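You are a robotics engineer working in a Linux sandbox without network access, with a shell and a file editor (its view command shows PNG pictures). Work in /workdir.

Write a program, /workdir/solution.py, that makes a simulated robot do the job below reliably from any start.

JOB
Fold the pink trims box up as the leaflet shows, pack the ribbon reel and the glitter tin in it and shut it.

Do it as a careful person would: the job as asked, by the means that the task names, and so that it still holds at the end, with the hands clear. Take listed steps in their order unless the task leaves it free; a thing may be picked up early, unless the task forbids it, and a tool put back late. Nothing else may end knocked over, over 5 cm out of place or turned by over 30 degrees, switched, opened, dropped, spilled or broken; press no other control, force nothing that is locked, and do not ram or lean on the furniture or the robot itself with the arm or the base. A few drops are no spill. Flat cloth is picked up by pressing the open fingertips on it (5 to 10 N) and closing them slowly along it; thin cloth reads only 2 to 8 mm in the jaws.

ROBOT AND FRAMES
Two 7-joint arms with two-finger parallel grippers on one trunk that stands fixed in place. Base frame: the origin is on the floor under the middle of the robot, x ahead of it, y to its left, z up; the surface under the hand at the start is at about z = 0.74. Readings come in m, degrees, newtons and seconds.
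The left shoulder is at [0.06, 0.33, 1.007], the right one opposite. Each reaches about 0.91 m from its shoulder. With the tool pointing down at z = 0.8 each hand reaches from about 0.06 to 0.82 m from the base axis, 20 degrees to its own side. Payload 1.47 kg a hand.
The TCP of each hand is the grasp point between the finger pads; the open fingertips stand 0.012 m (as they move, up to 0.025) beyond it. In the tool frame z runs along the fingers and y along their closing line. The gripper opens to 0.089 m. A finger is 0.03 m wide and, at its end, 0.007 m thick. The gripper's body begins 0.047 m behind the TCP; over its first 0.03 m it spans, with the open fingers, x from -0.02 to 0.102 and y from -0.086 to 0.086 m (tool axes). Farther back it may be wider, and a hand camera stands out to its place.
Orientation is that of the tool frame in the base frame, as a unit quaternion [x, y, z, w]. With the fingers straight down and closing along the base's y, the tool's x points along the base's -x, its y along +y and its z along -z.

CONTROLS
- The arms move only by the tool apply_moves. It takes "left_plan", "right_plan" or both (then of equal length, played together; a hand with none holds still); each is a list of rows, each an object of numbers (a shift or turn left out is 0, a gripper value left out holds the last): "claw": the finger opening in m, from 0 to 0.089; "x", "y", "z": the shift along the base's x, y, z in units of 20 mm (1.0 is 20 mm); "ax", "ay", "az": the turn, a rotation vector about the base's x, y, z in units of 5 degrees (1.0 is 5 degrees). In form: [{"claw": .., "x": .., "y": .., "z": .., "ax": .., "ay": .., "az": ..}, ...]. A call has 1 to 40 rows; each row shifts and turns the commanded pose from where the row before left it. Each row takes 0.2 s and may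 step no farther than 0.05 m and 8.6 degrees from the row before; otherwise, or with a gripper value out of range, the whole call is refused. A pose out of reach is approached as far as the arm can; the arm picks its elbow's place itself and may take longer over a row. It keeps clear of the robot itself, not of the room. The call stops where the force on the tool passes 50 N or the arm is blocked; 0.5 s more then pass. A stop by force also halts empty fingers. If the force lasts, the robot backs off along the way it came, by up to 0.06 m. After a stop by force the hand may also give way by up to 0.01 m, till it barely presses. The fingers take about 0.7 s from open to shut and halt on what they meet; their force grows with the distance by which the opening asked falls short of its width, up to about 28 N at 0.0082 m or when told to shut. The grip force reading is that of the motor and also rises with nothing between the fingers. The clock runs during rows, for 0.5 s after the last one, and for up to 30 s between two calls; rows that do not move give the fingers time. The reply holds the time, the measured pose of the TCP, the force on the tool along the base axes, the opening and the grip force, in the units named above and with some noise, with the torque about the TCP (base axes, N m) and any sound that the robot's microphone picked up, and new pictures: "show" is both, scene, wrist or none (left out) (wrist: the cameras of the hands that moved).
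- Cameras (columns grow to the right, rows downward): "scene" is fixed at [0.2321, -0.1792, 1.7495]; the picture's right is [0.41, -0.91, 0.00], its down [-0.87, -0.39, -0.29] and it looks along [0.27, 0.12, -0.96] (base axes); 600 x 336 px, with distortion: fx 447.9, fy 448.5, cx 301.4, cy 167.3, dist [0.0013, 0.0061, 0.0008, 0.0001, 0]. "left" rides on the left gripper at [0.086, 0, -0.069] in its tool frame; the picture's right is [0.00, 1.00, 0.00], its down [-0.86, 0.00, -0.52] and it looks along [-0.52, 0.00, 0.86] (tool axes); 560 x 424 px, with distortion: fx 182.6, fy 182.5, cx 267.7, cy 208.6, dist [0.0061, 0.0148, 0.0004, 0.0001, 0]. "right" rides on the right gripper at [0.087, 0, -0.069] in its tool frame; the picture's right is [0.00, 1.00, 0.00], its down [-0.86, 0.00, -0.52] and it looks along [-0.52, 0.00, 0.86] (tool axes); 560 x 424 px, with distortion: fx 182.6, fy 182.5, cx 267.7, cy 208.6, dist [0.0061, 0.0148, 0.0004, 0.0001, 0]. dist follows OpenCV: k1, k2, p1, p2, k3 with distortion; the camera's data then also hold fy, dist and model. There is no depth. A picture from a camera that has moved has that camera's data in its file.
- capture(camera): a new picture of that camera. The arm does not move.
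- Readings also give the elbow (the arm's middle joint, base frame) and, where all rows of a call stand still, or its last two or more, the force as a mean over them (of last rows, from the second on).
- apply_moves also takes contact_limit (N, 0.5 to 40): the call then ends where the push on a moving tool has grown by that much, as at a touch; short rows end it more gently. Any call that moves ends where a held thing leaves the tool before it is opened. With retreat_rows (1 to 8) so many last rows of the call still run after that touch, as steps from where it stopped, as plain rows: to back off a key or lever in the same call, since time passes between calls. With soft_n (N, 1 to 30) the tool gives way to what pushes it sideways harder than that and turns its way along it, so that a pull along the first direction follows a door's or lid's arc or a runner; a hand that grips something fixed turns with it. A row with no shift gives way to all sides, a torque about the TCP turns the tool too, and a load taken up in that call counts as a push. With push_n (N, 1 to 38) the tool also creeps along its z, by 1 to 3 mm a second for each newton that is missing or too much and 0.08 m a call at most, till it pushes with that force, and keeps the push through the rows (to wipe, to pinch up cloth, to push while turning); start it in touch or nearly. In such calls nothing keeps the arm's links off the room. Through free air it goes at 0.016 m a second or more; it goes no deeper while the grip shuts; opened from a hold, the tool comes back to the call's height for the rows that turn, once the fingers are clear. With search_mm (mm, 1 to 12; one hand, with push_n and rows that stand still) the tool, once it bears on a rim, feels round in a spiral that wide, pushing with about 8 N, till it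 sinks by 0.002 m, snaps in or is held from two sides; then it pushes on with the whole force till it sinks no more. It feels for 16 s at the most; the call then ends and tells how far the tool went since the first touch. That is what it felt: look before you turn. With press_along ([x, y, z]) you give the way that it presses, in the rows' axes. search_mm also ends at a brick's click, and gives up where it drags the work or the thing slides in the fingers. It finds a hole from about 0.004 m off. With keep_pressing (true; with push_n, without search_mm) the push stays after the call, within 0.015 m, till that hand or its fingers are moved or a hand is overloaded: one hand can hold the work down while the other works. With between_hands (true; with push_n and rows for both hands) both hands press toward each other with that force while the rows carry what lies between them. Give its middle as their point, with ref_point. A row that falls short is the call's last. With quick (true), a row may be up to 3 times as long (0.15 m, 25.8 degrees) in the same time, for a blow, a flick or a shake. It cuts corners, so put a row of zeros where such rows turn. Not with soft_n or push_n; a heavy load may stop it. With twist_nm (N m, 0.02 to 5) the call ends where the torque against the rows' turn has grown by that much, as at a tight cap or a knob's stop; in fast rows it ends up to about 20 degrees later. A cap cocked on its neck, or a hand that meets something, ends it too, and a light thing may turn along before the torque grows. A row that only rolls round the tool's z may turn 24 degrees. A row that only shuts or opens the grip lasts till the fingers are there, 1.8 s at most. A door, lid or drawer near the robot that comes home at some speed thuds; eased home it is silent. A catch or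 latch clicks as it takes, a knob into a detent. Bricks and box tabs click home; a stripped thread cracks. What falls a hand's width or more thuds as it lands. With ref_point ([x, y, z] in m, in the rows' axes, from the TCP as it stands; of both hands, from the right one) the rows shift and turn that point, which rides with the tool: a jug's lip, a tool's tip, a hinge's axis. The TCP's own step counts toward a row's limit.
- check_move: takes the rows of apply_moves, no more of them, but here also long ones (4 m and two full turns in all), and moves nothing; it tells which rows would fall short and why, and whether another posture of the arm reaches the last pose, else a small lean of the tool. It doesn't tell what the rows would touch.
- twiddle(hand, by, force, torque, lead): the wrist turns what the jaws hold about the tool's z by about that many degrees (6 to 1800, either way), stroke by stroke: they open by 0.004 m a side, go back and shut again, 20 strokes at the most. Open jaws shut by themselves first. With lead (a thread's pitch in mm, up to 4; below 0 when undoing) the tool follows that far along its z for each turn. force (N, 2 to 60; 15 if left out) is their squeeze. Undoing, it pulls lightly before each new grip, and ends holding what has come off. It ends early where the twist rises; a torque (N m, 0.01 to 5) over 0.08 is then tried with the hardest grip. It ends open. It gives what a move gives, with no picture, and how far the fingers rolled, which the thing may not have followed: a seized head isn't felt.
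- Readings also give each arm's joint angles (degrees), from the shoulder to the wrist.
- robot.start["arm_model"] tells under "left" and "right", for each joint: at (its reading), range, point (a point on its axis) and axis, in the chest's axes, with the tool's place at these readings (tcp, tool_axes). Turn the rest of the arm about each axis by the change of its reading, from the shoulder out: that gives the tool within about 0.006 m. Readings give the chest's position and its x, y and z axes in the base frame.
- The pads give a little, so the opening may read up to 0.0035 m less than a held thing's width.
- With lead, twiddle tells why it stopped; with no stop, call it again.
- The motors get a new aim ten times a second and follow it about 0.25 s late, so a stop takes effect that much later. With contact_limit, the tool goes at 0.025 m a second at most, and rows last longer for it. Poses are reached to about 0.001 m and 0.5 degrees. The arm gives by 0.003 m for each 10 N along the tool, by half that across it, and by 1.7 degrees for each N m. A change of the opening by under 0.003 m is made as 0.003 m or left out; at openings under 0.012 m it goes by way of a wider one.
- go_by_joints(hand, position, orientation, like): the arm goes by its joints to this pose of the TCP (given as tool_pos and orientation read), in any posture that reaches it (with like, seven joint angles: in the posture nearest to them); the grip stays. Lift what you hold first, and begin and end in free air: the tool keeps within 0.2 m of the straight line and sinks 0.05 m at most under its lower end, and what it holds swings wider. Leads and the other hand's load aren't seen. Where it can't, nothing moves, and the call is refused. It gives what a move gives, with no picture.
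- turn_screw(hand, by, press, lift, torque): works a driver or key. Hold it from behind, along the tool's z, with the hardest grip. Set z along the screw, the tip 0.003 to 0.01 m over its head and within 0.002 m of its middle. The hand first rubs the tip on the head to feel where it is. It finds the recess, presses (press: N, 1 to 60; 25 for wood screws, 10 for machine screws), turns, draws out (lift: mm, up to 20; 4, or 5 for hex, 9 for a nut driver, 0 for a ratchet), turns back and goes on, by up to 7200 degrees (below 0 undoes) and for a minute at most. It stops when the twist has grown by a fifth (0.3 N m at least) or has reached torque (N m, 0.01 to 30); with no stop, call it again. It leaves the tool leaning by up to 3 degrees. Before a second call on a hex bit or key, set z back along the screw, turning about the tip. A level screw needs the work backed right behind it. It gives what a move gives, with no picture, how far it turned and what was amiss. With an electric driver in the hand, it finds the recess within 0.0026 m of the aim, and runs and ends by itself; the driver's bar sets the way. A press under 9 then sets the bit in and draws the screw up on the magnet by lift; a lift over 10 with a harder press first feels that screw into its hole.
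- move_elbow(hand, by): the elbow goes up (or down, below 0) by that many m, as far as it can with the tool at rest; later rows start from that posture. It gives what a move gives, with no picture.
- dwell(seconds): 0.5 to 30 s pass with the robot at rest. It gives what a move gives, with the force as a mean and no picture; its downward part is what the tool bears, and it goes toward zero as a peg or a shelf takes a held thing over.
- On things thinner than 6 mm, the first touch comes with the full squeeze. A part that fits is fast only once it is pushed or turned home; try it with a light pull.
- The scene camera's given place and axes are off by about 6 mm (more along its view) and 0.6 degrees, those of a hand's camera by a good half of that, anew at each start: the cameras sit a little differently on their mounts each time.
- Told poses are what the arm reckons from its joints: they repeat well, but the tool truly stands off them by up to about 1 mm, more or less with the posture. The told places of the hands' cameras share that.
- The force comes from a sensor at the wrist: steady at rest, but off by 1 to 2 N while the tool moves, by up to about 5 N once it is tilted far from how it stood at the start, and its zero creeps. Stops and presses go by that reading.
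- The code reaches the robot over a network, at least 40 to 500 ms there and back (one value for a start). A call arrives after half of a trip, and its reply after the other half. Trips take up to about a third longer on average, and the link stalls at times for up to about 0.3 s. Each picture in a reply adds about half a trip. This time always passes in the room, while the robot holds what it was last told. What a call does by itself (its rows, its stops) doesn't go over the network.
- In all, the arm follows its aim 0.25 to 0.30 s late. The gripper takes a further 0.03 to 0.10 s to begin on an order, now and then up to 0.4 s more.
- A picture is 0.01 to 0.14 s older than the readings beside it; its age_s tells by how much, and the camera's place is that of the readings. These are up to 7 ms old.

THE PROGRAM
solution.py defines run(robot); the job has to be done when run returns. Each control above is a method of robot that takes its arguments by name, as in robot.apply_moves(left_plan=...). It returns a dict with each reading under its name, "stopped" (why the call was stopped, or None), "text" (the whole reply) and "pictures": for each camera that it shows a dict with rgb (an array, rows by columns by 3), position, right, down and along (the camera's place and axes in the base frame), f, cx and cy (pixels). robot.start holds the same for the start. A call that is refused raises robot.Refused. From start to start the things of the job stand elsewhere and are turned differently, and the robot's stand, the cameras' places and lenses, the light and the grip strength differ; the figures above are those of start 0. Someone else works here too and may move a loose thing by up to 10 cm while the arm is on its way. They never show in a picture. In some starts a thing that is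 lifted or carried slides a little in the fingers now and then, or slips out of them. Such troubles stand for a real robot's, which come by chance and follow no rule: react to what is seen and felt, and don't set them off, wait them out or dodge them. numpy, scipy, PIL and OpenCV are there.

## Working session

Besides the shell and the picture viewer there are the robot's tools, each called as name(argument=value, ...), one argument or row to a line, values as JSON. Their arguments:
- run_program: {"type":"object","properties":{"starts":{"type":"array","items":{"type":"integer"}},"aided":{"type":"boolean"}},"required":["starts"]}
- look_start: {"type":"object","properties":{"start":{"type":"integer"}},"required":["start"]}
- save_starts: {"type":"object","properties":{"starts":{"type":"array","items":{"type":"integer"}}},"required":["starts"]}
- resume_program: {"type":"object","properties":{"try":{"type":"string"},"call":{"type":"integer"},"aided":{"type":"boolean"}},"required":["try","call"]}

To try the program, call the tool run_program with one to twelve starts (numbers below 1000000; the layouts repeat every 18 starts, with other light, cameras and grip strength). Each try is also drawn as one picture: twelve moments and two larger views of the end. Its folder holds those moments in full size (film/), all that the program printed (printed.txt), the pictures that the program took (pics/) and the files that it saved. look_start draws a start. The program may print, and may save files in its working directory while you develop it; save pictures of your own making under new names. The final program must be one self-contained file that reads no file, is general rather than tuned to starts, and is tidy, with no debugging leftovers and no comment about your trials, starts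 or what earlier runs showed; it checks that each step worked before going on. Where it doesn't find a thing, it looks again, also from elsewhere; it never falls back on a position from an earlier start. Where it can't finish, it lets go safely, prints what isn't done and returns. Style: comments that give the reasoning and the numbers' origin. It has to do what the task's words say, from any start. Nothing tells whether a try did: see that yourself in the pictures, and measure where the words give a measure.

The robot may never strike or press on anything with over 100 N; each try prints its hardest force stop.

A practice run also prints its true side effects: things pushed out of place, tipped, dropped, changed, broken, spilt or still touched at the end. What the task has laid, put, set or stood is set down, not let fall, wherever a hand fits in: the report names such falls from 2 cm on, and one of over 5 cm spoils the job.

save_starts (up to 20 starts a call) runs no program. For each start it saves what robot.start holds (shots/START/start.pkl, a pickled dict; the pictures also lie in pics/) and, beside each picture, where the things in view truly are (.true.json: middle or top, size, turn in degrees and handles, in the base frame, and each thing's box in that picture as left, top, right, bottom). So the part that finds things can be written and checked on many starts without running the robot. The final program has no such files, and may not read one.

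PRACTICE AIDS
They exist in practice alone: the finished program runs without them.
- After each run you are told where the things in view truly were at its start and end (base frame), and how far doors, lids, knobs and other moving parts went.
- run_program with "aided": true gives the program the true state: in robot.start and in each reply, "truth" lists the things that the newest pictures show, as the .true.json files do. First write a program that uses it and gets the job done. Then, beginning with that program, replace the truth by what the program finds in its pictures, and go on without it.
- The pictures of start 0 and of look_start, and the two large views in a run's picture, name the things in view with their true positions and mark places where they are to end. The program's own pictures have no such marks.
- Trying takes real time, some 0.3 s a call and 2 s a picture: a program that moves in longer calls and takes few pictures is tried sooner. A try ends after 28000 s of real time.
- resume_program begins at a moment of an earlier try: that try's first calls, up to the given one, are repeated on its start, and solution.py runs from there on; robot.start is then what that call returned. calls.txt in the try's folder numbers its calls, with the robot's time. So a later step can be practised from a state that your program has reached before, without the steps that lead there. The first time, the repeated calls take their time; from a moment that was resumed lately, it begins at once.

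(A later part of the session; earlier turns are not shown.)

```bash
cd /workdir; cat src/e_moves.py
```

```text
from d_plan import *

# ---------------------------------------------------------------------------------------
# The hands' paths, in the box frame. An open finger folds inward under a push on its back
# or its end, so card is pushed either with a pad or with both fingers shut together.


class Edge(namedtuple("Edge", "hinge out length along camera")):
    """A free edge, `length` out from its crease, as one finger of an open hand lifts it.
    `along` is the way of that finger's rear corner, `camera` the side of the hand's camera."""

    def scooping(self, corner, depth, z, tilt, roll, yaw, rows):
        """The pad's front (-1) or rear (1) corner, `depth` in from the edge and z above the table."""
        sense = np.cross(self.out, self.along) @ Z
        R = turn(Z, yaw * sense) @ lean(self.out, tilt) @ lean(self.along, roll) @ upright(self.camera)
        point = self.hinge + (self.length - depth) * self.out + 15 * corner * self.along + z * Z
        return pad_at(point, R, OPEN, self.out, rows, corner * self.along)

    def beside(self, depth, z):
        """The pad faces the edge, with its front corner lowest and nearest."""
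        return self.scooping(-1, depth, z, 6, -3, -5, 3)

    def under(self, depth, z):
        """Card that lies flat offers no gap. But pressed against the edge, the front corner
        lifts it by friction as the finger rolls; the rear corner stays on the table, is then
        turned in under the lifted edge, and takes it on its leaning pad."""
        return [self.scooping(-1, depth, z + 30 * sin(14), 13, 14, -5, 3),
                self.scooping(1, depth + 1, z + 1.3, 22, 14, 3, 2),
                self.scooping(1, depth + 2.5, z + 4, 25, 7, 2, 2)]

    def point(self, angle, radius):
        """A point on the panel's outer face when it stands at an angle."""
        return (self.hinge + self.out * (radius * cos(angle) + CARD / 2 * sin(angle))
                + Z * (CARD / 2 + radius * sin(angle) - CARD / 2 * cos(angle)))

    def carrying(self, angle, rows=1):
        """The pad leans 25 degrees under the edge, with its end a little below it, and keeps
        3 mm of push in hand for the give of the arm."""
        slope = max(angle, 65)
        inset = min(1, 0.3 + angle / 45) * (6 + 0.06 * self.length)
        end = self.point(angle, self.length) - inset * (cos(slope) * self.out + sin(slope) * Z) - 3 * self.out
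        return pad_at(end, lean(self.out, 25) @ upright(self.camera), OPEN, self.out, rows)

    def arc(self, first, last):
        """From the first angle to the last: in steps of 8 mm while the edge is low, then longer."""
        angles = [first]
        while angles[-1] < last:
            step = np.degrees(8 / self.length) if len(angles) < 5 else min(12, np.degrees(28 / self.length))
            angles.append(min(last, angles[-1] + step))
        return [self.carrying(angle) for angle in angles]

    def pressing(self, angle, tilt=10, rows=2):
        """The shut fingers on the outer face, 9 mm from the edge."""
        return tips_at(self.point(angle, self.length - 9), lean(self.out, tilt) @ upright(self.camera), 0, rows)

    def changing_over(self):
        """From carrying the edge, up and round to the outside of it with the fingers shut."""
        outside = self.pressing(35, 15)
        outside = outside._replace(p=outside.p + 14 * self.out)
        return [raised(self.carrying(45), 45), raised(outside, 50)._replace(rows=5), outside]


def ear_way(side, end, R, angle, rows=2):
    """Shut fingers against an ear that is folded in by an angle, 38 mm from its crease."""
    along = end * V * cos(angle) - side * U * sin(angle)
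    normal = side * U * cos(angle) + end * V * sin(angle)
    # The two fingers together are 30 by 22 mm across, and their last 32 mm are beside the ear.
    clear = CARD / 2 + np.abs(normal @ R) @ [15, 11, 16]
    middle = [side * SIDE_HINGE, end * EAR_HINGE, 38] + 38 * along + clear * normal
    return tips_at(middle + 16 * R[:, 2], R, 0, rows)


def on_front_wall(angle, radius):
    return Edge(-WALL_HINGE * V, -V, 0, U, U).point(angle, radius)


def on_inner_wall(angle, radius=40):
    """A point on the inner wall, bent by an angle from the upright front wall. The 7 mm of
    the wall's top take the first 80% of the bend."""
    top = min(90, 0.8 * angle)
    return np.array([0, -WALL_HINGE + 7.2 * sin(top) + radius * sin(angle) - CARD / 2 * cos(angle),
                     WALL_HEIGHT + 1 + 7.2 * cos(top) + radius * cos(angle) + CARD / 2 * sin(angle)])


def jaws_at(front, rear, camera, rows=2):
    """The ends of the two pads at two points, the one before the other."""
    span = rear - front
    R = lean(-V, np.degrees(np.arctan2(span[2], span[1]))) @ upright(camera)
    return tips_at((front + rear) / 2, R, np.linalg.norm(span), rows)


def creasing_ways(camera, wall):
    """Shut fingers push the straight front wall upright from the angle `wall`, and take the inner
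    wall over the ears. Let go, all would spring back; so the rear finger stays on the inner wall
    while the front one opens, passes over the top and comes down before the front wall."""
    def shut(point, angle, tilt):
        # The shut fingers are 10 mm thick at their end, and 22 mm from 6 mm above it.
        facing = np.array([0, -cos(angle), sin(angle)])
        clear = max(5 * abs(cos(angle + tilt)), 11 * abs(cos(angle + tilt)) - 6 * abs(sin(angle + tilt)))
        return tips_at(point + clear * facing, lean(-V, tilt) @ upright(camera), 0, 2)

    ways = [shut(on_front_wall(wall, 111) - [0, 11, 16], -20, 20)]
    ways += [shut(on_front_wall(angle, 94), angle - 90, tilt) for angle, tilt in ((max(60, wall), 20), (75, 20), (90, 10))]
    ways += [shut(on_inner_wall(angle, 39), angle, tilt) for angle, tilt in (
        (25, 5), (50, 5), (70, 0), (90, 0), (105, 0), (120, 0), (135, -4), (150, -8), (150, -8), (135, -12), (122, -17), (110, -22))]
    return ways + [pad_at(on_inner_wall(110, 37), lean(-V, tilt) @ upright(camera), width, V, 2) for tilt, width in (
        (-22, 14), (-22, 26), (-22, 38), (-22, 50), (-20, 60), (-5, 60), (10, 60), (25, 58))]


def roof_ways(camera, wall):
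    """For a wall that was creased before and stands like a roof, leaning out at the angle `wall`:
    the open hand comes over its ridge and stands it upright with the front pad."""
    R = lean(-V, 40) @ upright(camera)
    start = pad_at(on_front_wall(wall, 36) - 12 * (cos(40) * V + sin(40) * Z), R, OPEN, -V)
    ways = [start._replace(p=start.p - 45 * R[:, 2]), start]
    ways += [pad_at(on_front_wall(angle, 38), R, OPEN, -V, 4) for angle in np.linspace(wall, 90, 4)]
    return ways + [jaws_at(on_front_wall(90, low), on_inner_wall(angle), camera, 8)
                   for angle, low in ((55, 26), (80, 20), (100, 13))]


def closing_ways(camera):
    """The jaws close the two walls like a book."""
    return [*(jaws_at(on_front_wall(90, low), on_inner_wall(angle, radius), camera, 3)
              for angle, radius, low in ((112, 39, 12), (124, 41, 9), (136, 44, 5))), astride(camera, 35, 3)]


def astride(camera, width, rows=2):
    """The jaws round the foot of the rolled wall, 2.5 mm above the base; the front pad stays at
    the wall, whose three layers (wall, ears, inner wall) stop them."""
    front = on_front_wall(90, CARD + 1)
    return jaws_at(front, front + max(width, 3 * CARD) * V, camera, rows)._replace(width=width)


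def aside(ways, u, tilt):
    """The same poses farther along the front wall, leaning along it about a corner of the tips."""
    return [tips_at(way.p + tip_reach(way.width) * way.R[:, 2] + [u, 0, 15 * abs(sin(tilt))],
                    lean(U, tilt) @ way.R, way.width, way.rows) for way in ways]


def on_lid(angle, radius, depth=-CARD / 2, wall=90):
    """A point `radius` from the lid's crease and `depth` under it, with the back wall at `wall`."""
    slope = wall + angle
    return np.array([0, WALL_HINGE + WALL_HEIGHT * cos(wall) + radius * cos(slope) - depth * sin(slope),
                     CARD / 2 + WALL_HEIGHT * sin(wall) + radius * sin(slope) + depth * cos(slope)])


def lid_way(camera, angle, radius, tilt, width=OPEN, rows=2, wall=90):
    """The rear finger's pad on the outside of the lid, the hand leaning to the front."""
    return pad_at(on_lid(angle, radius, wall=wall), lean(-V, tilt) @ upright(camera), width, V, rows)


def swing_way(camera, wall, angle):
    """That pad near the edge of a lid that is still steep. The hand leans with the lid, so
    that the other finger stays off the flap."""
    return lid_way(camera, angle, 119, np.clip((wall + angle) / 2 - 55, -25, 10), wall=wall)


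def tuck_way(camera, angle, flap=128):
    """One pad on the lid and the other on its flap. From 100 degrees on the flap passes inside
    the front wall; the rest allows for the give of the card and of the pads."""
    radius = np.interp(flap, (60, 95, 128), (36, 33, 28))
    return jaws_at(on_lid(angle, 134.5 + radius * cos(flap), radius * sin(flap)), on_lid(angle, 95), camera)


def pressing_poses(points):
    """Poses of a shut hand whose fingertips rest on the given points, leaning every way."""
    for point, tilt, toward, camera in product(points, (20, 32, 44), range(0, 360, 30), range(0, 360, 45)):
        R = lean(heading(toward), tilt) @ upright(heading(camera))
        # The two shut fingertips make a face of 30 by 10 mm, which touches with its lowest corner.
        low = R @ [-15 * np.sign(R[2, 0].round(3)), -5 * np.sign(R[2, 1].round(3)), 0]
        yield tips_at(point - low, R, 0), point, tilt


def view_way(target, side, tilt, height):
    """A hand's camera above a target, to the given side of it. The fingers hide what lies more
    than 40 degrees ahead of straight down and the picture ends 18 degrees behind, so the target
    is put 15 degrees ahead."""
    R = lean(side, tilt) @ upright(side)
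    eye = target + height * Z + side * height * np.tan(np.radians(15 + tilt))
    return Way(eye - R @ CAMERA_MOUNT, R, OPEN)
```

```bash
cd /workdir; cat src/f_bench.py
```

```text
from e_moves import *

# ---------------------------------------------------------------------------------------
# What all steps have in common: looking at the box, holding it, and moving it within reach.

ATTEMPTS = 6
DOWN = [0.0, 0.0, -1.0]
EASY = 18.0  # with less to spare than this, the box is first slid to a handier place
# Where the hands look from when a thing is not in the pictures so far.
LOOKOUTS = [((430, -180), U), ((430, 150), U), ((620, -150), -U), ((600, 150), -U), ((380, -380), U)]

# Where the box is held, and which side is pinched there (0: it is pressed down instead).
Hold = namedtuple("Hold", "point side")


class Bench:
    def __init__(self, robot):
        self.rig, self.room = Rig(robot), Room()
        self.planner = Planner(self.rig, self.room)
        self.box = self.board = None
        self.angles = {}  # of the panels that are off the table
        self.outcomes = []  # how the last attempt may have left them, the hoped-for way first
        self.views = []  # from the last survey
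        self.pinching = None  # the hand that has a side between its fingers, and that side
        self.carrying = None  # the hand that has the reel or the tin
        self.attempt = 0
        self.dice = np.random.default_rng(0)

    def angle(self, name):
        return self.angles.get(name, 0)

    def go(self, hand, ways, **options):
        return self.rig.move(hand, [self.box.carry(way) for way in ways], **options)

    def top(self):
        """A height at which a hand passes over the card."""
        return 55 + max(25, *(card_points({**self.angles, **state}, 60)[:, 2].max() for state in ({}, *self.outcomes)))

    def hover(self, way, top=None):
        return raised(way, max(0, (top or self.top()) - underside(way)))

    def let_go(self):
        """Put down what is carried, free the card and send both hands away."""
        if self.carrying:
            hand, self.carrying = self.carrying, None
            pose = self.rig.pose(hand)
            if pose.width > DISC_WIDTH - 6:
                self.rig.shift(hand, (tip_reach(pose.width) - pose.p[2]) * Z, contact_limit=3, holding=True)
                self.rig.shift(hand, 0, pose.width + 12)
        if self.pinching:
            hand = self.pinching[0]
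            self.planner.withdraw(self.top(), keep=hand)
            self.rig.shift(hand, 0, 46, rows=4)
            self.pinching = None
        self.planner.withdraw(self.top())

    # -- looking

    def look_at(self, target, sides, height=300, hands=HANDS, slant=0):
        """A picture of a spot in the room from above, if possible from one of the given sides
        and with the hand leaning by `slant`."""
        height = max(height, self.top() + 110)
        options = [Option([view_way(np.array([*target[:2], 0]), heading(angle), tilt, height)], None,
                          0.4 * abs(tilt - slant) + 15 * (1 - max(heading(angle) @ side for side in sides)))
                   for angle, tilt in product(range(0, 360, 15), (0, 15, 30))]
        choice = self.planner.choose(Place(0, 0, 0), options, hands=hands).work
        self.planner.withdraw(self.top())
        self.planner.enter(Place(0, 0, 0), choice)
        return self.rig.view(choice.hand)

    def seek(self, what, find, least, views):
        """Find a thing in the views, or else in further ones taken from elsewhere."""
        place, score = find(views)
        for target, side in LOOKOUTS:
            if score >= least:
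                break
            SAY('seek', what, np.array(place), '%.2f' % score)  #DEV
            views = [*views[-2:], self.look_at(target, [side])]
            place, score = find(views)
        FOUND(what, place, score, views)  #DEV
        if score < least:
            raise GiveUp(f"the {what} is nowhere to be seen")
        return place

    def look_round(self):
        """Find everything. The flat blank, seen from several sides, also tells how the cameras
        sit on their mounts."""
        self.let_go()
        views = [self.rig.view("scene")]
        box = self.seek("box", lambda views: find_box(views, {}), 0.85, views)
        self.room.leaflet = self.seek("leaflet", find_leaflet, 0.55, views)
        for hand, angle in product(HANDS, (0, 120, 240)):
            views.append(self.look_at(box.to_room(60 * V), [heading(angle)], hands=[hand]))
        box = find_box(views[1:], {})[0]
        box, _, share = fit_box(views, box, {}, list(self.rig.cameras.values()), (16, 12, 9, 6, 4, 3, 3))
        SEEN(self, 'calib', box, {}, share, views)  #DEV
        if share < 0.85:
            for camera in self.rig.cameras.values():
                camera.mount = np.zeros(6)
            raise Miss("the pictures of the blank do not agree")
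        self.room.leaflet = self.seek("leaflet", find_leaflet, 0.55, views)
        self.board = self.seek("board", find_board, 0.7, views)
        self.look_at_board(DISC_HEIGHT)
        self.room.table_front = min(self.board.to_room(rectangle(*BOARD_HALF, 90))[:, 0].min(), box.x - 110)
        self.box = box

    def look_at_board(self, load):
        """Find the board again from straight above; the hands keep clear of `load` mm over it."""
        view = self.look_at(self.board, [U, -U], 260)
        self.board = self.seek("board", find_board, 0.7, [view])
        self.room.blocks["board"] = self.board, BOARD_HALF, BOARD_TOP + load
        return view

    def survey(self):
        """With the hands away, see where the box is and what the last attempt did to it."""
        for _ in range(ATTEMPTS):
            try:
                self.let_go()
                views = [self.rig.view("scene"), self.look_at(self.box.to_room(50 * V), [self.box.R @ U, self.box.R @ -U])]
                state = self.outcomes[0] if self.outcomes else {}
                if "lid" in state:  # from above, a raised lid is seen edge on
                    views += [self.look_at(self.box, [self.box.R @ side], 200, slant=30) for side in (U, -U)]
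                box, fitted, share = fit_box(views, self.box, {**self.angles, **state})
                # A wrong guess at the folds pulls the fit aside, so the two are improved in turn.
                for _ in range(3):
                    guess, state = state, likeliest(views, box, self.angles, self.outcomes or [{}])
                    box, fitted, share = fit_box(views, box, {**self.angles, **state})
                    if state == guess:
                        break
                SEEN(self, 'survey', box, fitted, share, views)  #DEV
                if share > 0.7:
                    self.angles.update({name: fitted.get(name, 0) for name in state})
                    self.box, self.outcomes, self.views = box, [], views
                    return
                self.box = self.seek("box", lambda views: find_box(views, {**self.angles, **state}), 0.7, views)
            except Miss as miss:
                print(f"While looking at the box: {miss}.")
        raise GiveUp("the box does not look as it should")

    def glance(self, hand):
        """From just above the work: is the box still there, and has the hold shifted it?"""
        angles = dict(self.angles)
        if self.pinching:
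            angles[named(self.pinching[1]) + " side"] = 90
        views = [self.rig.view(hand)]
        box, fitted, share = max((fit_box(views, self.box, angles, reaches=reaches)
                                  for reaches in ((5, 3, 3), (12, 9, 6, 4, 3))), key=lambda fit: fit[2])
        SEEN(self, 'glance', box, fitted, share, views)  #DEV
        shift = np.subtract(box, self.box)
        size = np.linalg.norm(shift * [1, 1, 2])  # a degree is 2 mm at the rim
        if share < 0.55 or size > 15:
            raise Miss("the box is not where it was")
        # One close picture is good to 2 mm and a survey to 0.7 mm, so small shifts count for little.
        self.box = Place(*(self.box + shift * size ** 2 / (size ** 2 + 2.5 ** 2)))

    # -- holding

    def raised_card(self, sweeps):
        card = np.vstack([card_points({**self.angles, **state}, 12) for state in ({}, *sweeps)])
        return card[card[:, 2] > 12]

    def presses(self, points, sweeps):
        """Ways of pressing on one of the points, clear of the card in the states `sweeps`."""
        poses, top = list(pressing_poses(np.array(points, float))), self.top()
        room = gaps(hand_balls(*zip(*(way[:3] for way, _, _ in poses))), HAND_RADII, self.raised_card(sweeps))
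        return [Option([self.hover(way, top), way], Hold(point, 0), 0.12 * tilt + max(0, 20 - 2 * gap))
                for (way, point, tilt), gap in zip(poses, room) if gap > 0]

    def pinches(self, sides, spots, toward, tilts, sweeps=()):
        """Ways of pinching a side at one of the spots (v, z), the hand leaning along it."""
        options, top = [], self.top()
        width = 36 if self.angle("inner wall") > 85 else 56  # once locked, the sides stand upright
        for side in sides:
            card = self.raised_card([{**state, named(side) + " side": 90} for state in ({}, *sweeps)])
            # The fingers straddle their own wall, upright or still leaning outward.
            others = card[card[:, 0] * side < SIDE_HINGE - 14]
            for (v, z), tilt, camera in product(spots, tilts, (V, -V)):
                point, R = np.array([side * SIDE_HINGE, v, z]), lean(toward, tilt) @ upright(camera)
                wide, shut = tips_at(point + 3 * side * U, R, width), tips_at(point, R, 0, 3)
                balls = hand_balls(*zip(wide[:3], shut[:3]))
                gap = min(gaps(balls[:, :FINGER_BALLS], HAND_RADII[:FINGER_BALLS] - 3, others).min(),
                          gaps(balls[:, FINGER_BALLS:], HAND_RADII[FINGER_BALLS:], card).min())
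                if gap > -2:
                    options.append(Option([self.hover(wide, top), wide, shut], Hold(point, side),
                                          0.12 * abs(tilt) + max(0, 10 - 2 * gap)))
        return options

    def press(self, hand, pose, force):
        if self.go(hand, [raised(pose, 62)]) or self.go(hand, [raised(pose, 3)], contact_limit=5):
            raise Miss("the holding hand met something on its way down")
        free = self.rig.force(hand)
        press = dict(push_n=force, keep_pressing=True, press_along=DOWN)
        self.rig.shift(hand, 0, rows=4, **press)
        # A leaning hand also pushes sideways, which would use up the friction; it gives 1 mm for 2 N.
        self.rig.shift(hand, (self.rig.force(hand) - free) * [0.5, 0.5, 0], rows=3, **press)

    def pinch(self, hand, side, wide, shut):
        if self.go(hand, [raised(wide, 45)]) or self.go(hand, [wide], contact_limit=5):
            raise Miss("the holding hand met something on its way down")
        self.pinching = hand, side
        # The fingertips reach farther as they close, so the hand backs off step by step.
        closing = [Way(wide.p + (shut.p - wide.p) * np.sqrt(part), wide.R, wide.width * (1 - part))
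                   for part in (0.2, 0.4, 0.6, 0.75)]
        self.go(hand, [*closing, shut])
        if not 1.5 < self.rig.pose(hand).width < 7:
            raise Miss("the fingers did not get hold of the side")

    def plan(self, works, holds=None, pairing=None, movable=True):
        """Choose how to do a thing; if it is hard to reach, slide the box to a better place first.
        Later attempts add chance to the handicaps, so that they try other ways."""
        def shaken(options):
            return [option._replace(handicap=option.handicap + self.dice.uniform(0, 8 * self.attempt))
                    for option in options]

        top = self.top()
        works = shaken([option._replace(ways=[self.hover(option.ways[0], top), *option.ways]) for option in works])
        holds = holds and shaken(holds)
        plan = self.planner.choose(self.box, works, holds, pairing)
        if movable and plan.spare < EASY and self.raised_sides():
            best, way_there = plan.spare + 8, None
            for route in self.routes():
                spare = self.planner.choose(route[-1], works, holds, pairing).spare
                SAY('  place', np.array(route[-1]), 'spare %.0f, here %.0f' % (spare, plan.spare))  #DEV
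                if spare > best:
                    best, way_there = spare, route
                if best > EASY + 8:
                    break
            if way_there:
                self.drag(way_there)
                plan = self.planner.choose(self.box, works, holds, pairing)
        PLANNED(self, plan)  #DEV
        return plan

    def set_up(self, works, holds=None, pairing=None, press=22, movable=True):
        """Take hold of the box, and bring the working hand over the start of its path."""
        work, hold, _ = self.plan(works, holds, pairing, movable)
        self.planner.withdraw(self.top())
        if hold:
            self.planner.enter(self.box, hold)
            self.glance(hold.hand)
            if hold.option.detail.side:
                self.pinch(hold.hand, hold.option.detail.side, *hold.option.ways[1:])
            else:
                self.press(hold.hand, hold.option.ways[1], press)
        self.planner.enter(self.box, work)
        self.glance(work.hand)
        self.go(work.hand, work.option.ways[:1])
        return work.hand, work.option.detail

    # -- moving the box

    def raised_sides(self):
        return [side for side in (1, -1) if self.angle(named(side) + " side") > 55]

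    def clearances(self, places):
        """For rows of x, y and yaw: the gap between the card and the other things."""
        x, y, yaw = np.transpose(places)[:, :, None]
        u, v, z = card_points(self.angles, 30).T
        spots = np.dstack([x + cos(yaw) * u - sin(yaw) * v, y + sin(yaw) * u + cos(yaw) * v, z + 0 * x])
        return self.room.gaps(spots).min(1)

    def routes(self):
        """Clear routes to some different places for the box, the handiest first. By the arms'
        model, all steps are easy with the box square to the robot, 450 mm ahead, its lid 160 mm
        to the right or 80 mm to the left, and 225 mm or more before the leaflet."""
        square = self.box.yaw - wrap(2 * self.box.yaw) / 2
        places = np.array(list(product(np.arange(self.room.table_front + 110, 660, 15), range(-360, 120, 15),
                                       square + np.array([0, -20, 20, -40, 40]))))
        places = places[self.clearances(places) > 15]
        x, y, yaw = places.T
        cramping = np.maximum(0, 225 + self.room.leaflet.from_room(places * [1, 1, 0])[:, 0])
        costs = np.abs(x - 450) + np.abs(y + 40 + 70 * cos(square)) + 2 * np.abs(yaw - square) + 2 * cramping
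        parts = np.linspace(0, 1, 7)[1:, None]
        start = np.array(self.box)
        least = min(8, self.clearances([start])[0])
        for _ in range(14):
            if not np.isfinite(costs).any():
                return
            goal = places[costs.argmin()]
            costs[np.linalg.norm((places - goal) * [1, 1, 2.4], axis=1) < 45] = np.inf
            for bulge in product((0, -20, 20, -45), (0, -25, 25, -55)):
                route = start + (goal - start) * parts + 4 * parts * (1 - parts) * [*bulge, 0]
                if self.clearances(route).min() >= least:
                    yield [Place(*place) for place in route]
                    break

    def drag(self, route):
        """Take the box by a raised side and slide it along a route."""
        def along(way):
            return [Way(self.box.from_room(place.to_room(way.p)), self.box.R.T @ place.R @ way.R, way.width)
                    for place in route]

        pinches = self.pinches(self.raised_sides(), [(0, 28)], V, (0, -20, 20))
        hand, (side, wide, shut) = self.set_up([
            Option([wide, shut, *along(shut)[1::2], along(above)[-1]], (hold.side, wide, shut), handicap)
            for (above, wide, shut), hold, handicap, _ in pinches], movable=False)
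        self.pinch(hand, side, wide, shut)
        self.go(hand, along(raised(shut, 0.5)), step=15, swing=2)
        self.box = route[-1]
        self.survey()

    def until(self, what, done, attempt):
        """Make attempts at a step until it is seen to be done."""
        for self.attempt in range(ATTEMPTS):
            if done():
                return
            STEP(self, what)  #DEV
            try:
                attempt()
            except Miss as miss:
                print(f"While trying to {what}: {miss}.")
                SAY('MISS', miss)  #DEV
            if self.box:
                self.survey()
        if not done():
            raise GiveUp(f"{ATTEMPTS} attempts to {what} failed")

#DEV
from devlog import *
```

```bash
cd /workdir; cat src/g_job.py
```

```text
from f_bench import *

# ---------------------------------------------------------------------------------------
# The leaflet's steps. A crease springs back by about half of the most that it was bent; by
# 42% if it is kept there for 5 s, and by 40% after 20 s. So panels are bent too far and kept so.

WALL_MIDDLE = -68 * V  # of the rolled front wall
CREASED = {"front wall": 50, "wall top": 56, "inner wall": 38}
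ROLLED = {"front wall": 90, "wall top": 80, "inner wall": 99,
          "left side": 90, "right side": 90, "left front ear": 90, "right front ear": 90}
SHUT = {"back wall": 88, "lid": 90, "lid flap": 90, "left lid wing": 90, "right lid wing": 90,
        "left back ear": 90, "right back ear": 90}


def lever(edge, points):
    """A handicap for holding where the push on an edge would turn the box about the hold."""
    return 0.1 * np.abs(np.cross(points - edge.hinge, edge.out)[:, 2])


def edge_options(hinges, out, length, peak, extra=lambda edge: [], alone=0):
    """The ways of lifting an edge at one of several places."""
    along = np.cross(Z, out)
    edges = [Edge(np.array(hinge), out, length, a * along, c * along)
             for hinge, a, c in product(hinges, (1, -1), (1, -1))]
    return [Option([edge.beside(-5, 0), *edge.under(5, 0)[:2], raised(edge.carrying(45), 70),
                    *map(edge.carrying, np.linspace(30, peak, 3)), *extra(edge)], edge, 0, alone)
            for edge in edges]


class Job(Bench):
    def expect(self, name, hoped):
        self.outcomes = [{name: angle} for angle in (hoped, *range(0, hoped - 10, 10))]

    def lift(self, hand, edge, now, peak, load, overhang=0):
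        """Get a finger under an edge that stands at the angle `now`, and carry it up to `peak`.
        Raised card may lean out over the edge by `overhang`."""
        first = np.degrees(np.arcsin(15 / edge.length))
        if now > first:
            start = edge.carrying(now)
            start = start._replace(p=start.p + 20 * edge.out)
            self.go(hand, [self.hover(start), start, *edge.arc(now, peak)])
            return
        self.go(hand, [edge.beside(-8 - overhang, 55)])
        if self.go(hand, [edge.beside(-8 - overhang, 8), edge.beside(-8, 8)], contact_limit=6):
            raise Miss("the finger met something on its way down")
        # The arm's reckoning is good to 1 mm, a third of the card, so the table is felt for.
        free = self.rig.force(hand)
        for z in (0.3, -0.4, -1.1, -1.8):
            self.go(hand, [edge.beside(-6, z)])
            touch = (self.rig.force(hand) - free)[2]
            if touch > 0.8:
                z += (touch - 0.5) / 3.3  # the arm gives 1 mm for 3.3 N along the tool
                break
        else:
            z = -0.5  # this edge lies beyond the table's
        depth = 1.5 + load / 1.6  # and 1 mm for 1.6 N across it
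        for _ in range(4):
            self.go(hand, [edge.beside(depth, z)])
            push = (self.rig.force(hand) - free) @ self.box.R @ edge.out
            if push > load - 1.2:
                break
            depth += (load - push) / 1.6
        else:
            raise Miss("the finger found no edge to lift")
        self.go(hand, edge.under(depth, z) + edge.arc(first, peak))

    def ease_off(self, hand, edge, peak, last):
        """Let a panel back slowly, for a sudden release undoes some of the crease."""
        self.go(hand, [edge.carrying(angle, 2) for angle in np.arange(peak - 12, last - 12, -12)])

    def fold_side(self, side):
        name, out = named(side) + " side", side * U
        holds = self.presses([(-side * u, v, CARD) for u in (0, 30) for v in (-40, 0, 40)], [{name: 90}, {name: 130}])
        hinges = [SIDE_HINGE * out + v * V for v in (-25, 25)]
        hand, edge = self.set_up(edge_options(hinges, out, SIDE_EDGE - SIDE_HINGE, 130), holds, lever)
        self.expect(name, 77)
        self.lift(hand, edge, self.angle(name), 130, 5.5)  # beyond 135 degrees the ears jam
        self.rig.wait(12)
        self.ease_off(hand, edge, 130, 60)

    def fold_a_side(self):
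        """The first side is the one nearer to the robot, unless that keeps failing."""
        self.fold_side(np.sign(cos(self.box.yaw)) * (1 if self.attempt % 3 == 2 else -1))

    def fold_ear(self, side, end):
        """Front ears must stay short of 90 degrees, to leave room for the inner wall. Back ears
        must reach it, or they stand out over the back wall and wedge it down."""
        name = f"{named(side)} {'back' if end > 0 else 'front'} ear"
        peak = 164 if end > 0 else 142
        holds = self.pinches([side], [(-end * v, 28) for v in (15, 30)], -end * V, (20, 32, 44))
        leans = [(U, 0), *((heading(angle), 20) for angle in range(0, 360, 45))]
        works = [Option([ear_way(side, end, R, angle) for angle in (-25, 60, peak)], R, 0.4 * tilt)
                 for (toward, tilt), camera in product(leans, range(0, 360, 45))
                 for R in [lean(toward, tilt) @ upright(heading(camera))]]
        hand, R = self.set_up(works, holds)
        self.expect(name, round(0.57 * peak))
        self.go(hand, [ear_way(side, end, R, angle) for angle in np.linspace(-25, peak, 11)])
        self.rig.wait(4)
        self.go(hand, [ear_way(side, end, R, angle) for angle in np.linspace(peak - 15, 60, 6)])

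    def braces(self):
        """Holds that stand a side upright, so that the front wall stops against it."""
        return self.pinches((1, -1), [(0, 26), (18, 26)], V, (20, 32, 44), [{"front wall": 90}])

    def raise_front_wall(self):
        hinges = [u * U - WALL_HINGE * V for u in (-15, 15)]
        hand, edge = self.set_up(edge_options(hinges, -V, FRONT_EDGE - WALL_HINGE, 90), self.braces(), lever)
        self.expect("front wall", 40)
        self.lift(hand, edge, self.angle("front wall"), 90, 4)
        self.ease_off(hand, edge, 90, 30)

    def roll_inner_wall(self):
        """Over the last 20 degrees the tabs scrape along the base, which takes 20 N. That would
        push the box out of the other hand's hold, so the jaws squeeze the two walls together."""
        opening = roof_ways if self.angle("wall top") > 40 else creasing_ways
        wall = np.clip(self.angle("front wall"), 30, 85)
        works = [Option(ways[::3], (ways, camera, slant), 0.3 * abs(slant[1]) + 0.05 * abs(slant[0]))
                 for camera, slant in product((U, -U), product((-35, 0, 35), (-12, 0, 12)))
                 for ways in [aside(opening(camera, wall) + closing_ways(camera), *slant)]]
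        hand, (ways, camera, slant) = self.set_up(works, self.braces())
        self.outcomes = [ROLLED, *({"front wall": a, "wall top": b, "inner wall": c}
                                   for a, (b, c) in product((35, 50, 65), ((0, 0), (25, 8), (54, 38))))]
        if Dev.slow:  #DEV
            for way in ways:  #DEV
                self.go(hand, [way], show="wrist")  #DEV
            ways = ways[-1:]  #DEV
        self.go(hand, ways, show="wrist")
        self.squeeze_home(hand, camera, slant)

    def squeeze_home(self, hand, camera, slant=(0, 0)):
        """Squeeze the walls together, afresh if friction stalls them. Then go up and press on
        the wall's top; the tabs click home at about 8 N."""
        for _ in range(4):
            self.go(hand, aside([astride(camera, 27), astride(camera, 0, 4)], *slant))
            self.rig.shift(hand, 0, 0, rows=6, show="wrist")
            if self.rig.pose(hand).width < 3 * CARD + 4:
                break
            self.go(hand, aside([astride(camera, 35, 4)], *slant))
        else:
            raise Miss("the inner wall did not come home")
        *over, down = aside([tips_at(WALL_MIDDLE + z * Z, upright(camera), width, 3)
                             for z, width in ((8, 30), (80, 30), (80, 0), (64, 0), (42, 0))], *slant)
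        self.go(hand, over)
        self.go(hand, [down], contact_limit=14, show="wrist")

    def seat_tabs(self):
        """Only for tabs that did not click when the wall was rolled over."""
        def over(camera):
            return tips_at(WALL_MIDDLE + 10 * Z, upright(camera), 44)

        hand, camera = self.set_up([Option([over(camera)], camera) for camera in (U, -U)])
        self.outcomes = [ROLLED, CREASED]
        if self.go(hand, [over(camera)], contact_limit=5):
            raise Miss("the fingers met the wall on their way down")
        self.squeeze_home(hand, camera)

    def fold_on_lid(self, name, hinges, length, points, peak, extra=lambda edge: []):
        """Lift a panel of the lid, which is pressed down meanwhile or it would come up too."""
        holds = self.presses(points, [{name: angle} for angle in (90, 130, 170)])
        hand, edge = self.set_up(edge_options(hinges, PANELS[name].out, length, peak, extra), holds, lever, 25)
        self.expect(name, 77)
        self.lift(hand, edge, self.angle(name), peak, 6.5)
        return hand, edge

    def fold_wing(self, side):
        """A wing that leans out at all would land on top of the side, so it is bent right over."""
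        name = named(side) + " lid wing"
        hand, edge = self.fold_on_lid(
            name, [side * WING_HINGE * U + 208 * V], WING_EDGE - WING_HINGE,
            [(-side * u, v, CARD) for u in (15, 40) for v in (160, 190, 220)], 120,
            lambda edge: [edge.changing_over()[1], edge.pressing(174, 5)])
        self.expect(name, 95)
        self.ease_off(hand, edge, 120, 50)
        self.go(hand, edge.changing_over())
        self.go(hand, [*(edge.pressing(angle, 15) for angle in (60, 85, 110, 135)), edge.pressing(148),
                       edge.pressing(161, 5), edge.pressing(174, 5), raised(edge.pressing(174, 5), -3)])
        self.rig.wait(2.5)
        self.go(hand, [edge.pressing(angle) for angle in (150, 130, 110, 95, 80, 65)])

    def fold_flap(self):
        """The flap is left leaning out: only its friction on the front wall keeps the lid shut."""
        hand, edge = self.fold_on_lid("lid flap", [FLAP_HINGE * V], FLAP_EDGE - FLAP_HINGE,
                                      [(u, v, CARD) for u in (-25, 0, 25) for v in (150, 175)], 130)
        self.rig.wait(10)
        self.ease_off(hand, edge, 130, 60)

    # -- packing

    def in_box(self, points):
        return (np.abs(self.box.from_room(points)[:, :2]) < [SIDE_HINGE - 15, WALL_HINGE - 15]).all(1)

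    def packed(self):
        """Where the last survey shows things inside the box, in the box frame."""
        if not self.views:  #DEV
            self.survey()  #DEV
        spots = find_discs(self.views[-1], CARD, self.in_box)
        FOUND_DISCS('packed', spots, self.views[-1:])  #DEV
        return self.box.from_room(np.reshape(spots, (-1, 3)))

    def floor_at(self, spot):
        """The height of what a thing lies on at a spot."""
        if (np.abs(self.board.from_room(spot)[:2]) < np.add(BOARD_HALF, 20)).all():
            return BOARD_TOP
        return CARD if chart_at(self.box.from_room(spot)) else 0

    def pack(self, name):
        def unpacked(views):
            spots = find_discs(views[-1], BOARD_TOP, lambda points: ~self.in_box(points))
            FOUND_DISCS('loose', spots, views[-1:])  #DEV
            return spots and spots[0], len(spots)

        def gripping(point, R, width):
            """The fingertips come to 3 mm above the thing's foot as they close on it."""
            return tips_at(point + 3 * Z, R, DISC_WIDTH)._replace(width=width)

        # The goal is beside the middle, or farther out if the first thing lies in the way.
        goals = np.array([(u, 2, CARD) for u in (36, -36, 56, -56)])
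        goal = goals[np.minimum(gaps(goals[:, None], 0, self.packed()), DISC_WIDTH + 12).argmax()]
        spot = self.seek(name, unpacked, 1, [self.look_at_board(0)])
        floor = self.floor_at(spot)
        source = self.box.from_room(spot + floor * Z)
        wide, tight, loose = DISC_WIDTH + np.array([26, -11, 14])
        options, card = [], self.raised_card([])
        for R in map(upright, map(heading, range(0, 360, 30))):
            take, put = gripping(source, R, wide), gripping(goal, R, loose)
            gap = gaps(hand_balls(*zip(take[:3], put[:3])), HAND_RADII, card).min()
            # In the box there is most room for fingers that close from front to back.
            options.append(Option([take, self.hover(put), put], R, 8 * abs(R[1, 0]) + max(0, 10 - 3 * gap)))
        work = self.plan(options, movable=False).work
        self.planner.withdraw(self.top())
        self.planner.enter(self.box, work)
        hand, R = work.hand, work.option.detail
        view = self.rig.view(hand)
        spots = find_discs(view, floor, lambda points: np.linalg.norm(points - spot, axis=1) < 20)
        FOUND_DISCS('close', spots, [view])  #DEV
        if not spots:
            raise Miss(f"the {name} is not where it was")
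        source = self.box.from_room(spots[0] + floor * Z)
        self.go(hand, [raised(gripping(source, R, wide), 30)])
        if self.go(hand, [gripping(source, R, wide)], contact_limit=5):
            raise Miss("the fingers met something on their way down")
        self.carrying = hand
        self.rig.shift(hand, 0, tight)
        if abs(self.rig.pose(hand).width - DISC_WIDTH) > 6:
            self.rig.shift(hand, 0, wide)
            self.carrying = None
            raise Miss(f"the fingers did not close on the {name}")
        over = 16 + WALL_HEIGHT  # the walls' top is 3 mm higher, and the thing may slide in the grip
        self.go(hand, [raised(gripping(point, R, tight), over - point[2]) for point in (source, goal)], holding=True)
        self.glance(hand)
        self.go(hand, [raised(gripping(goal, R, tight), by) for by in (over - CARD, 16)], holding=True)

    # -- shutting

    def lid_slope(self):
        return self.angle("back wall") + self.angle("lid")

    def expect_lid(self):
        self.outcomes = [SHUT, *({**SHUT, "back wall": wall, "lid": lid} for wall, lid in ((85, 84), (82, 80))),
                         *({"back wall": wall, "lid": lid, "lid flap": flap} for flap in (77, 40)
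                           for wall, lid in product(range(0, 80, 12), (0, 18, 36, 54)))]

    def tuck_lid(self):
        """Swing the lid over and tuck its flap in behind the front wall."""
        wall, lid = self.angle("back wall"), self.angle("lid")
        holds = self.pinches((1, -1), [(-18, 32)], -V, (44, 49), [{"back wall": 90, "lid": a} for a in (0, 25, 40)])
        works = edge_options([WALL_HINGE * V], V, FLAP_HINGE + CARD / 2 - WALL_HINGE, 90, lambda edge: [
            swing_way(edge.camera, 90, 40), tuck_way(edge.camera, 46, 60), tuck_way(edge.camera, 46),
            tuck_way(edge.camera, 73), *(lid_way(edge.camera, angle, 112, 25) for angle in (80, 93))], alone=3)
        hand, edge = self.set_up(works, holds)
        camera, holder = edge.camera, other(hand)
        self.expect_lid()
        if wall > 25:
            ways = [swing_way(camera, angle, lid) for angle in np.linspace(wall, 90, 5)]
            start = ways[0]._replace(p=ways[0].p + 35 * V)
            self.go(hand, [self.hover(start), start, *ways])
        else:
            self.lift(hand, edge, wall + 0.7 * lid, 90, 4, overhang=6 + 45 * cos(self.angle("lid flap")))
        self.go(hand, [swing_way(camera, 90, angle) for angle in (15, 30, 38, 46) if angle > lid - 5], show="wrist")
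        views, lifted = [self.rig.view(name) for name in ("scene", hand)], {"back wall": 90, "lid": 46}
        if likeliest(views, self.box, self.angles, [lifted, {"back wall": 10, "lid": 10}]) != lifted:
            raise Miss("the lid did not come up")
        SAY('lid up', LAST['scores'] - LAST['scores'][0])  #DEV
        self.go(hand, [lid_way(camera, 46, radius, tilt) for radius, tilt in ((107, 0), (95, -14))], show="wrist")
        self.go(hand, [tuck_way(camera, 46, flap) for flap in (50, 65, 80, 95, 112, 128)], show="wrist")

        # From here on the holding hand would be in the lid's way.
        self.rig.shift(holder, 0, 24)
        self.pinching = None
        self.rig.shift(holder, -70 * self.rig.pose(holder).R[:, 2])
        self.rig.shift(holder, self.box.R @ [0, -120, 40])
        self.planner.withdraw(100, keep=hand)

        self.go(hand, [tuck_way(camera, angle) for angle in (52, 58)], show="wrist")
        if self.go(hand, [tuck_way(camera, angle) for angle in (64, 69, 74)], contact_limit=7, show="wrist"):
            raise Miss("the flap or a wing landed on a wall")
        self.go(hand, [lid_way(camera, 76, 100, 12, width, 1) for width in (45, 55, 65, 75, OPEN)], show="wrist")
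        return hand, camera

    def shut_lid(self):
        """The box has no catch. The lid stays down only if it is kept there until its two
        creases have lost most of their spring, which takes about a minute."""
        if self.attempt % 2 and self.angle("back wall") < 25:
            for side in (1, -1):
                self.fold_ear(side, 1)
                self.survey()
        if self.lid_slope() < 160:
            hand, camera = self.tuck_lid()
        else:
            hand, camera = self.set_up([Option([lid_way(camera, angle, 112, 25) for angle in (66, 92)], camera)
                                        for camera in (U, -U)], movable=False)
            self.expect_lid()
            self.go(hand, [lid_way(camera, angle, 112, 25) for angle in (66, 73)])
        if self.go(hand, [lid_way(camera, angle, 112, 25) for angle in (80, 84, 87)], contact_limit=12, show="wrist"):
            raise Miss("the lid met something on its way down")
        self.go(hand, [lid_way(camera, angle, 112, 25) for angle in (90, 93)], show="wrist")
        self.rig.wait(75)
        self.go(hand, [lid_way(camera, angle, 112, 25, rows=6) for angle in range(90, 79, -2)], show="wrist")

    def steps(self):
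        """The steps in the leaflet's order: what each is, how to see that it is done, how to do it."""
        def up(name, least):
            return lambda: self.angle(name) >= least

        sides = [(side, named(side)) for side in (1, -1)]
        steps = [("find the box", lambda: self.box, self.look_round),
                 ("fold up a side", self.raised_sides, self.fold_a_side)]
        steps += [(f"fold up the {word} side", up(f"{word} side", 60), partial(self.fold_side, side))
                  for side, word in sides]
        steps += [(f"fold in the {word} {which} ear", up(f"{word} {which} ear", 60), partial(self.fold_ear, side, end))
                  for (side, word), (end, which) in product(sides, ((-1, "front"), (1, "back")))]
        steps += [("raise the front wall", up("front wall", 25), self.raise_front_wall),
                  ("roll the inner wall over", up("inner wall", 85), self.roll_inner_wall),
                  ("press the tabs into their slots", lambda: self.rig.clicks >= 2, self.seat_tabs)]
        steps += [(f"fold up the {word} lid wing", up(f"{word} lid wing", 85), partial(self.fold_wing, side))
                  for side, word in sides]
        steps += [("fold up the lid flap", up("lid flap", 60), self.fold_flap)]
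        steps += [("pack the ribbon reel", lambda: len(self.packed()) > 0, partial(self.pack, "ribbon reel")),
                  ("pack the glitter tin", lambda: len(self.packed()) > 1, partial(self.pack, "glitter tin"))]
        return steps + [("shut the lid", lambda: self.lid_slope() > 175, self.shut_lid)]


def run(robot):
    job = Job(robot)
    job = make(Job, robot)  #DEV
    steps = job.steps()
    steps = steps[Dev.first(steps):]  #DEV
    try:
        while steps:
            job.until(*steps[0])
            steps.pop(0)
        print("The box is folded, packed and shut.")
    except (GiveUp, robot.Refused) as reason:
        print(f"Stopped: {reason}. Not done: {'; '.join(what for what, _, _ in steps)}.")
    try:
        job.let_go()
    except (Miss, robot.Refused) as reason:
        print(f"The hands could not be sent away: {reason}.")
    END(job)  #DEV
```

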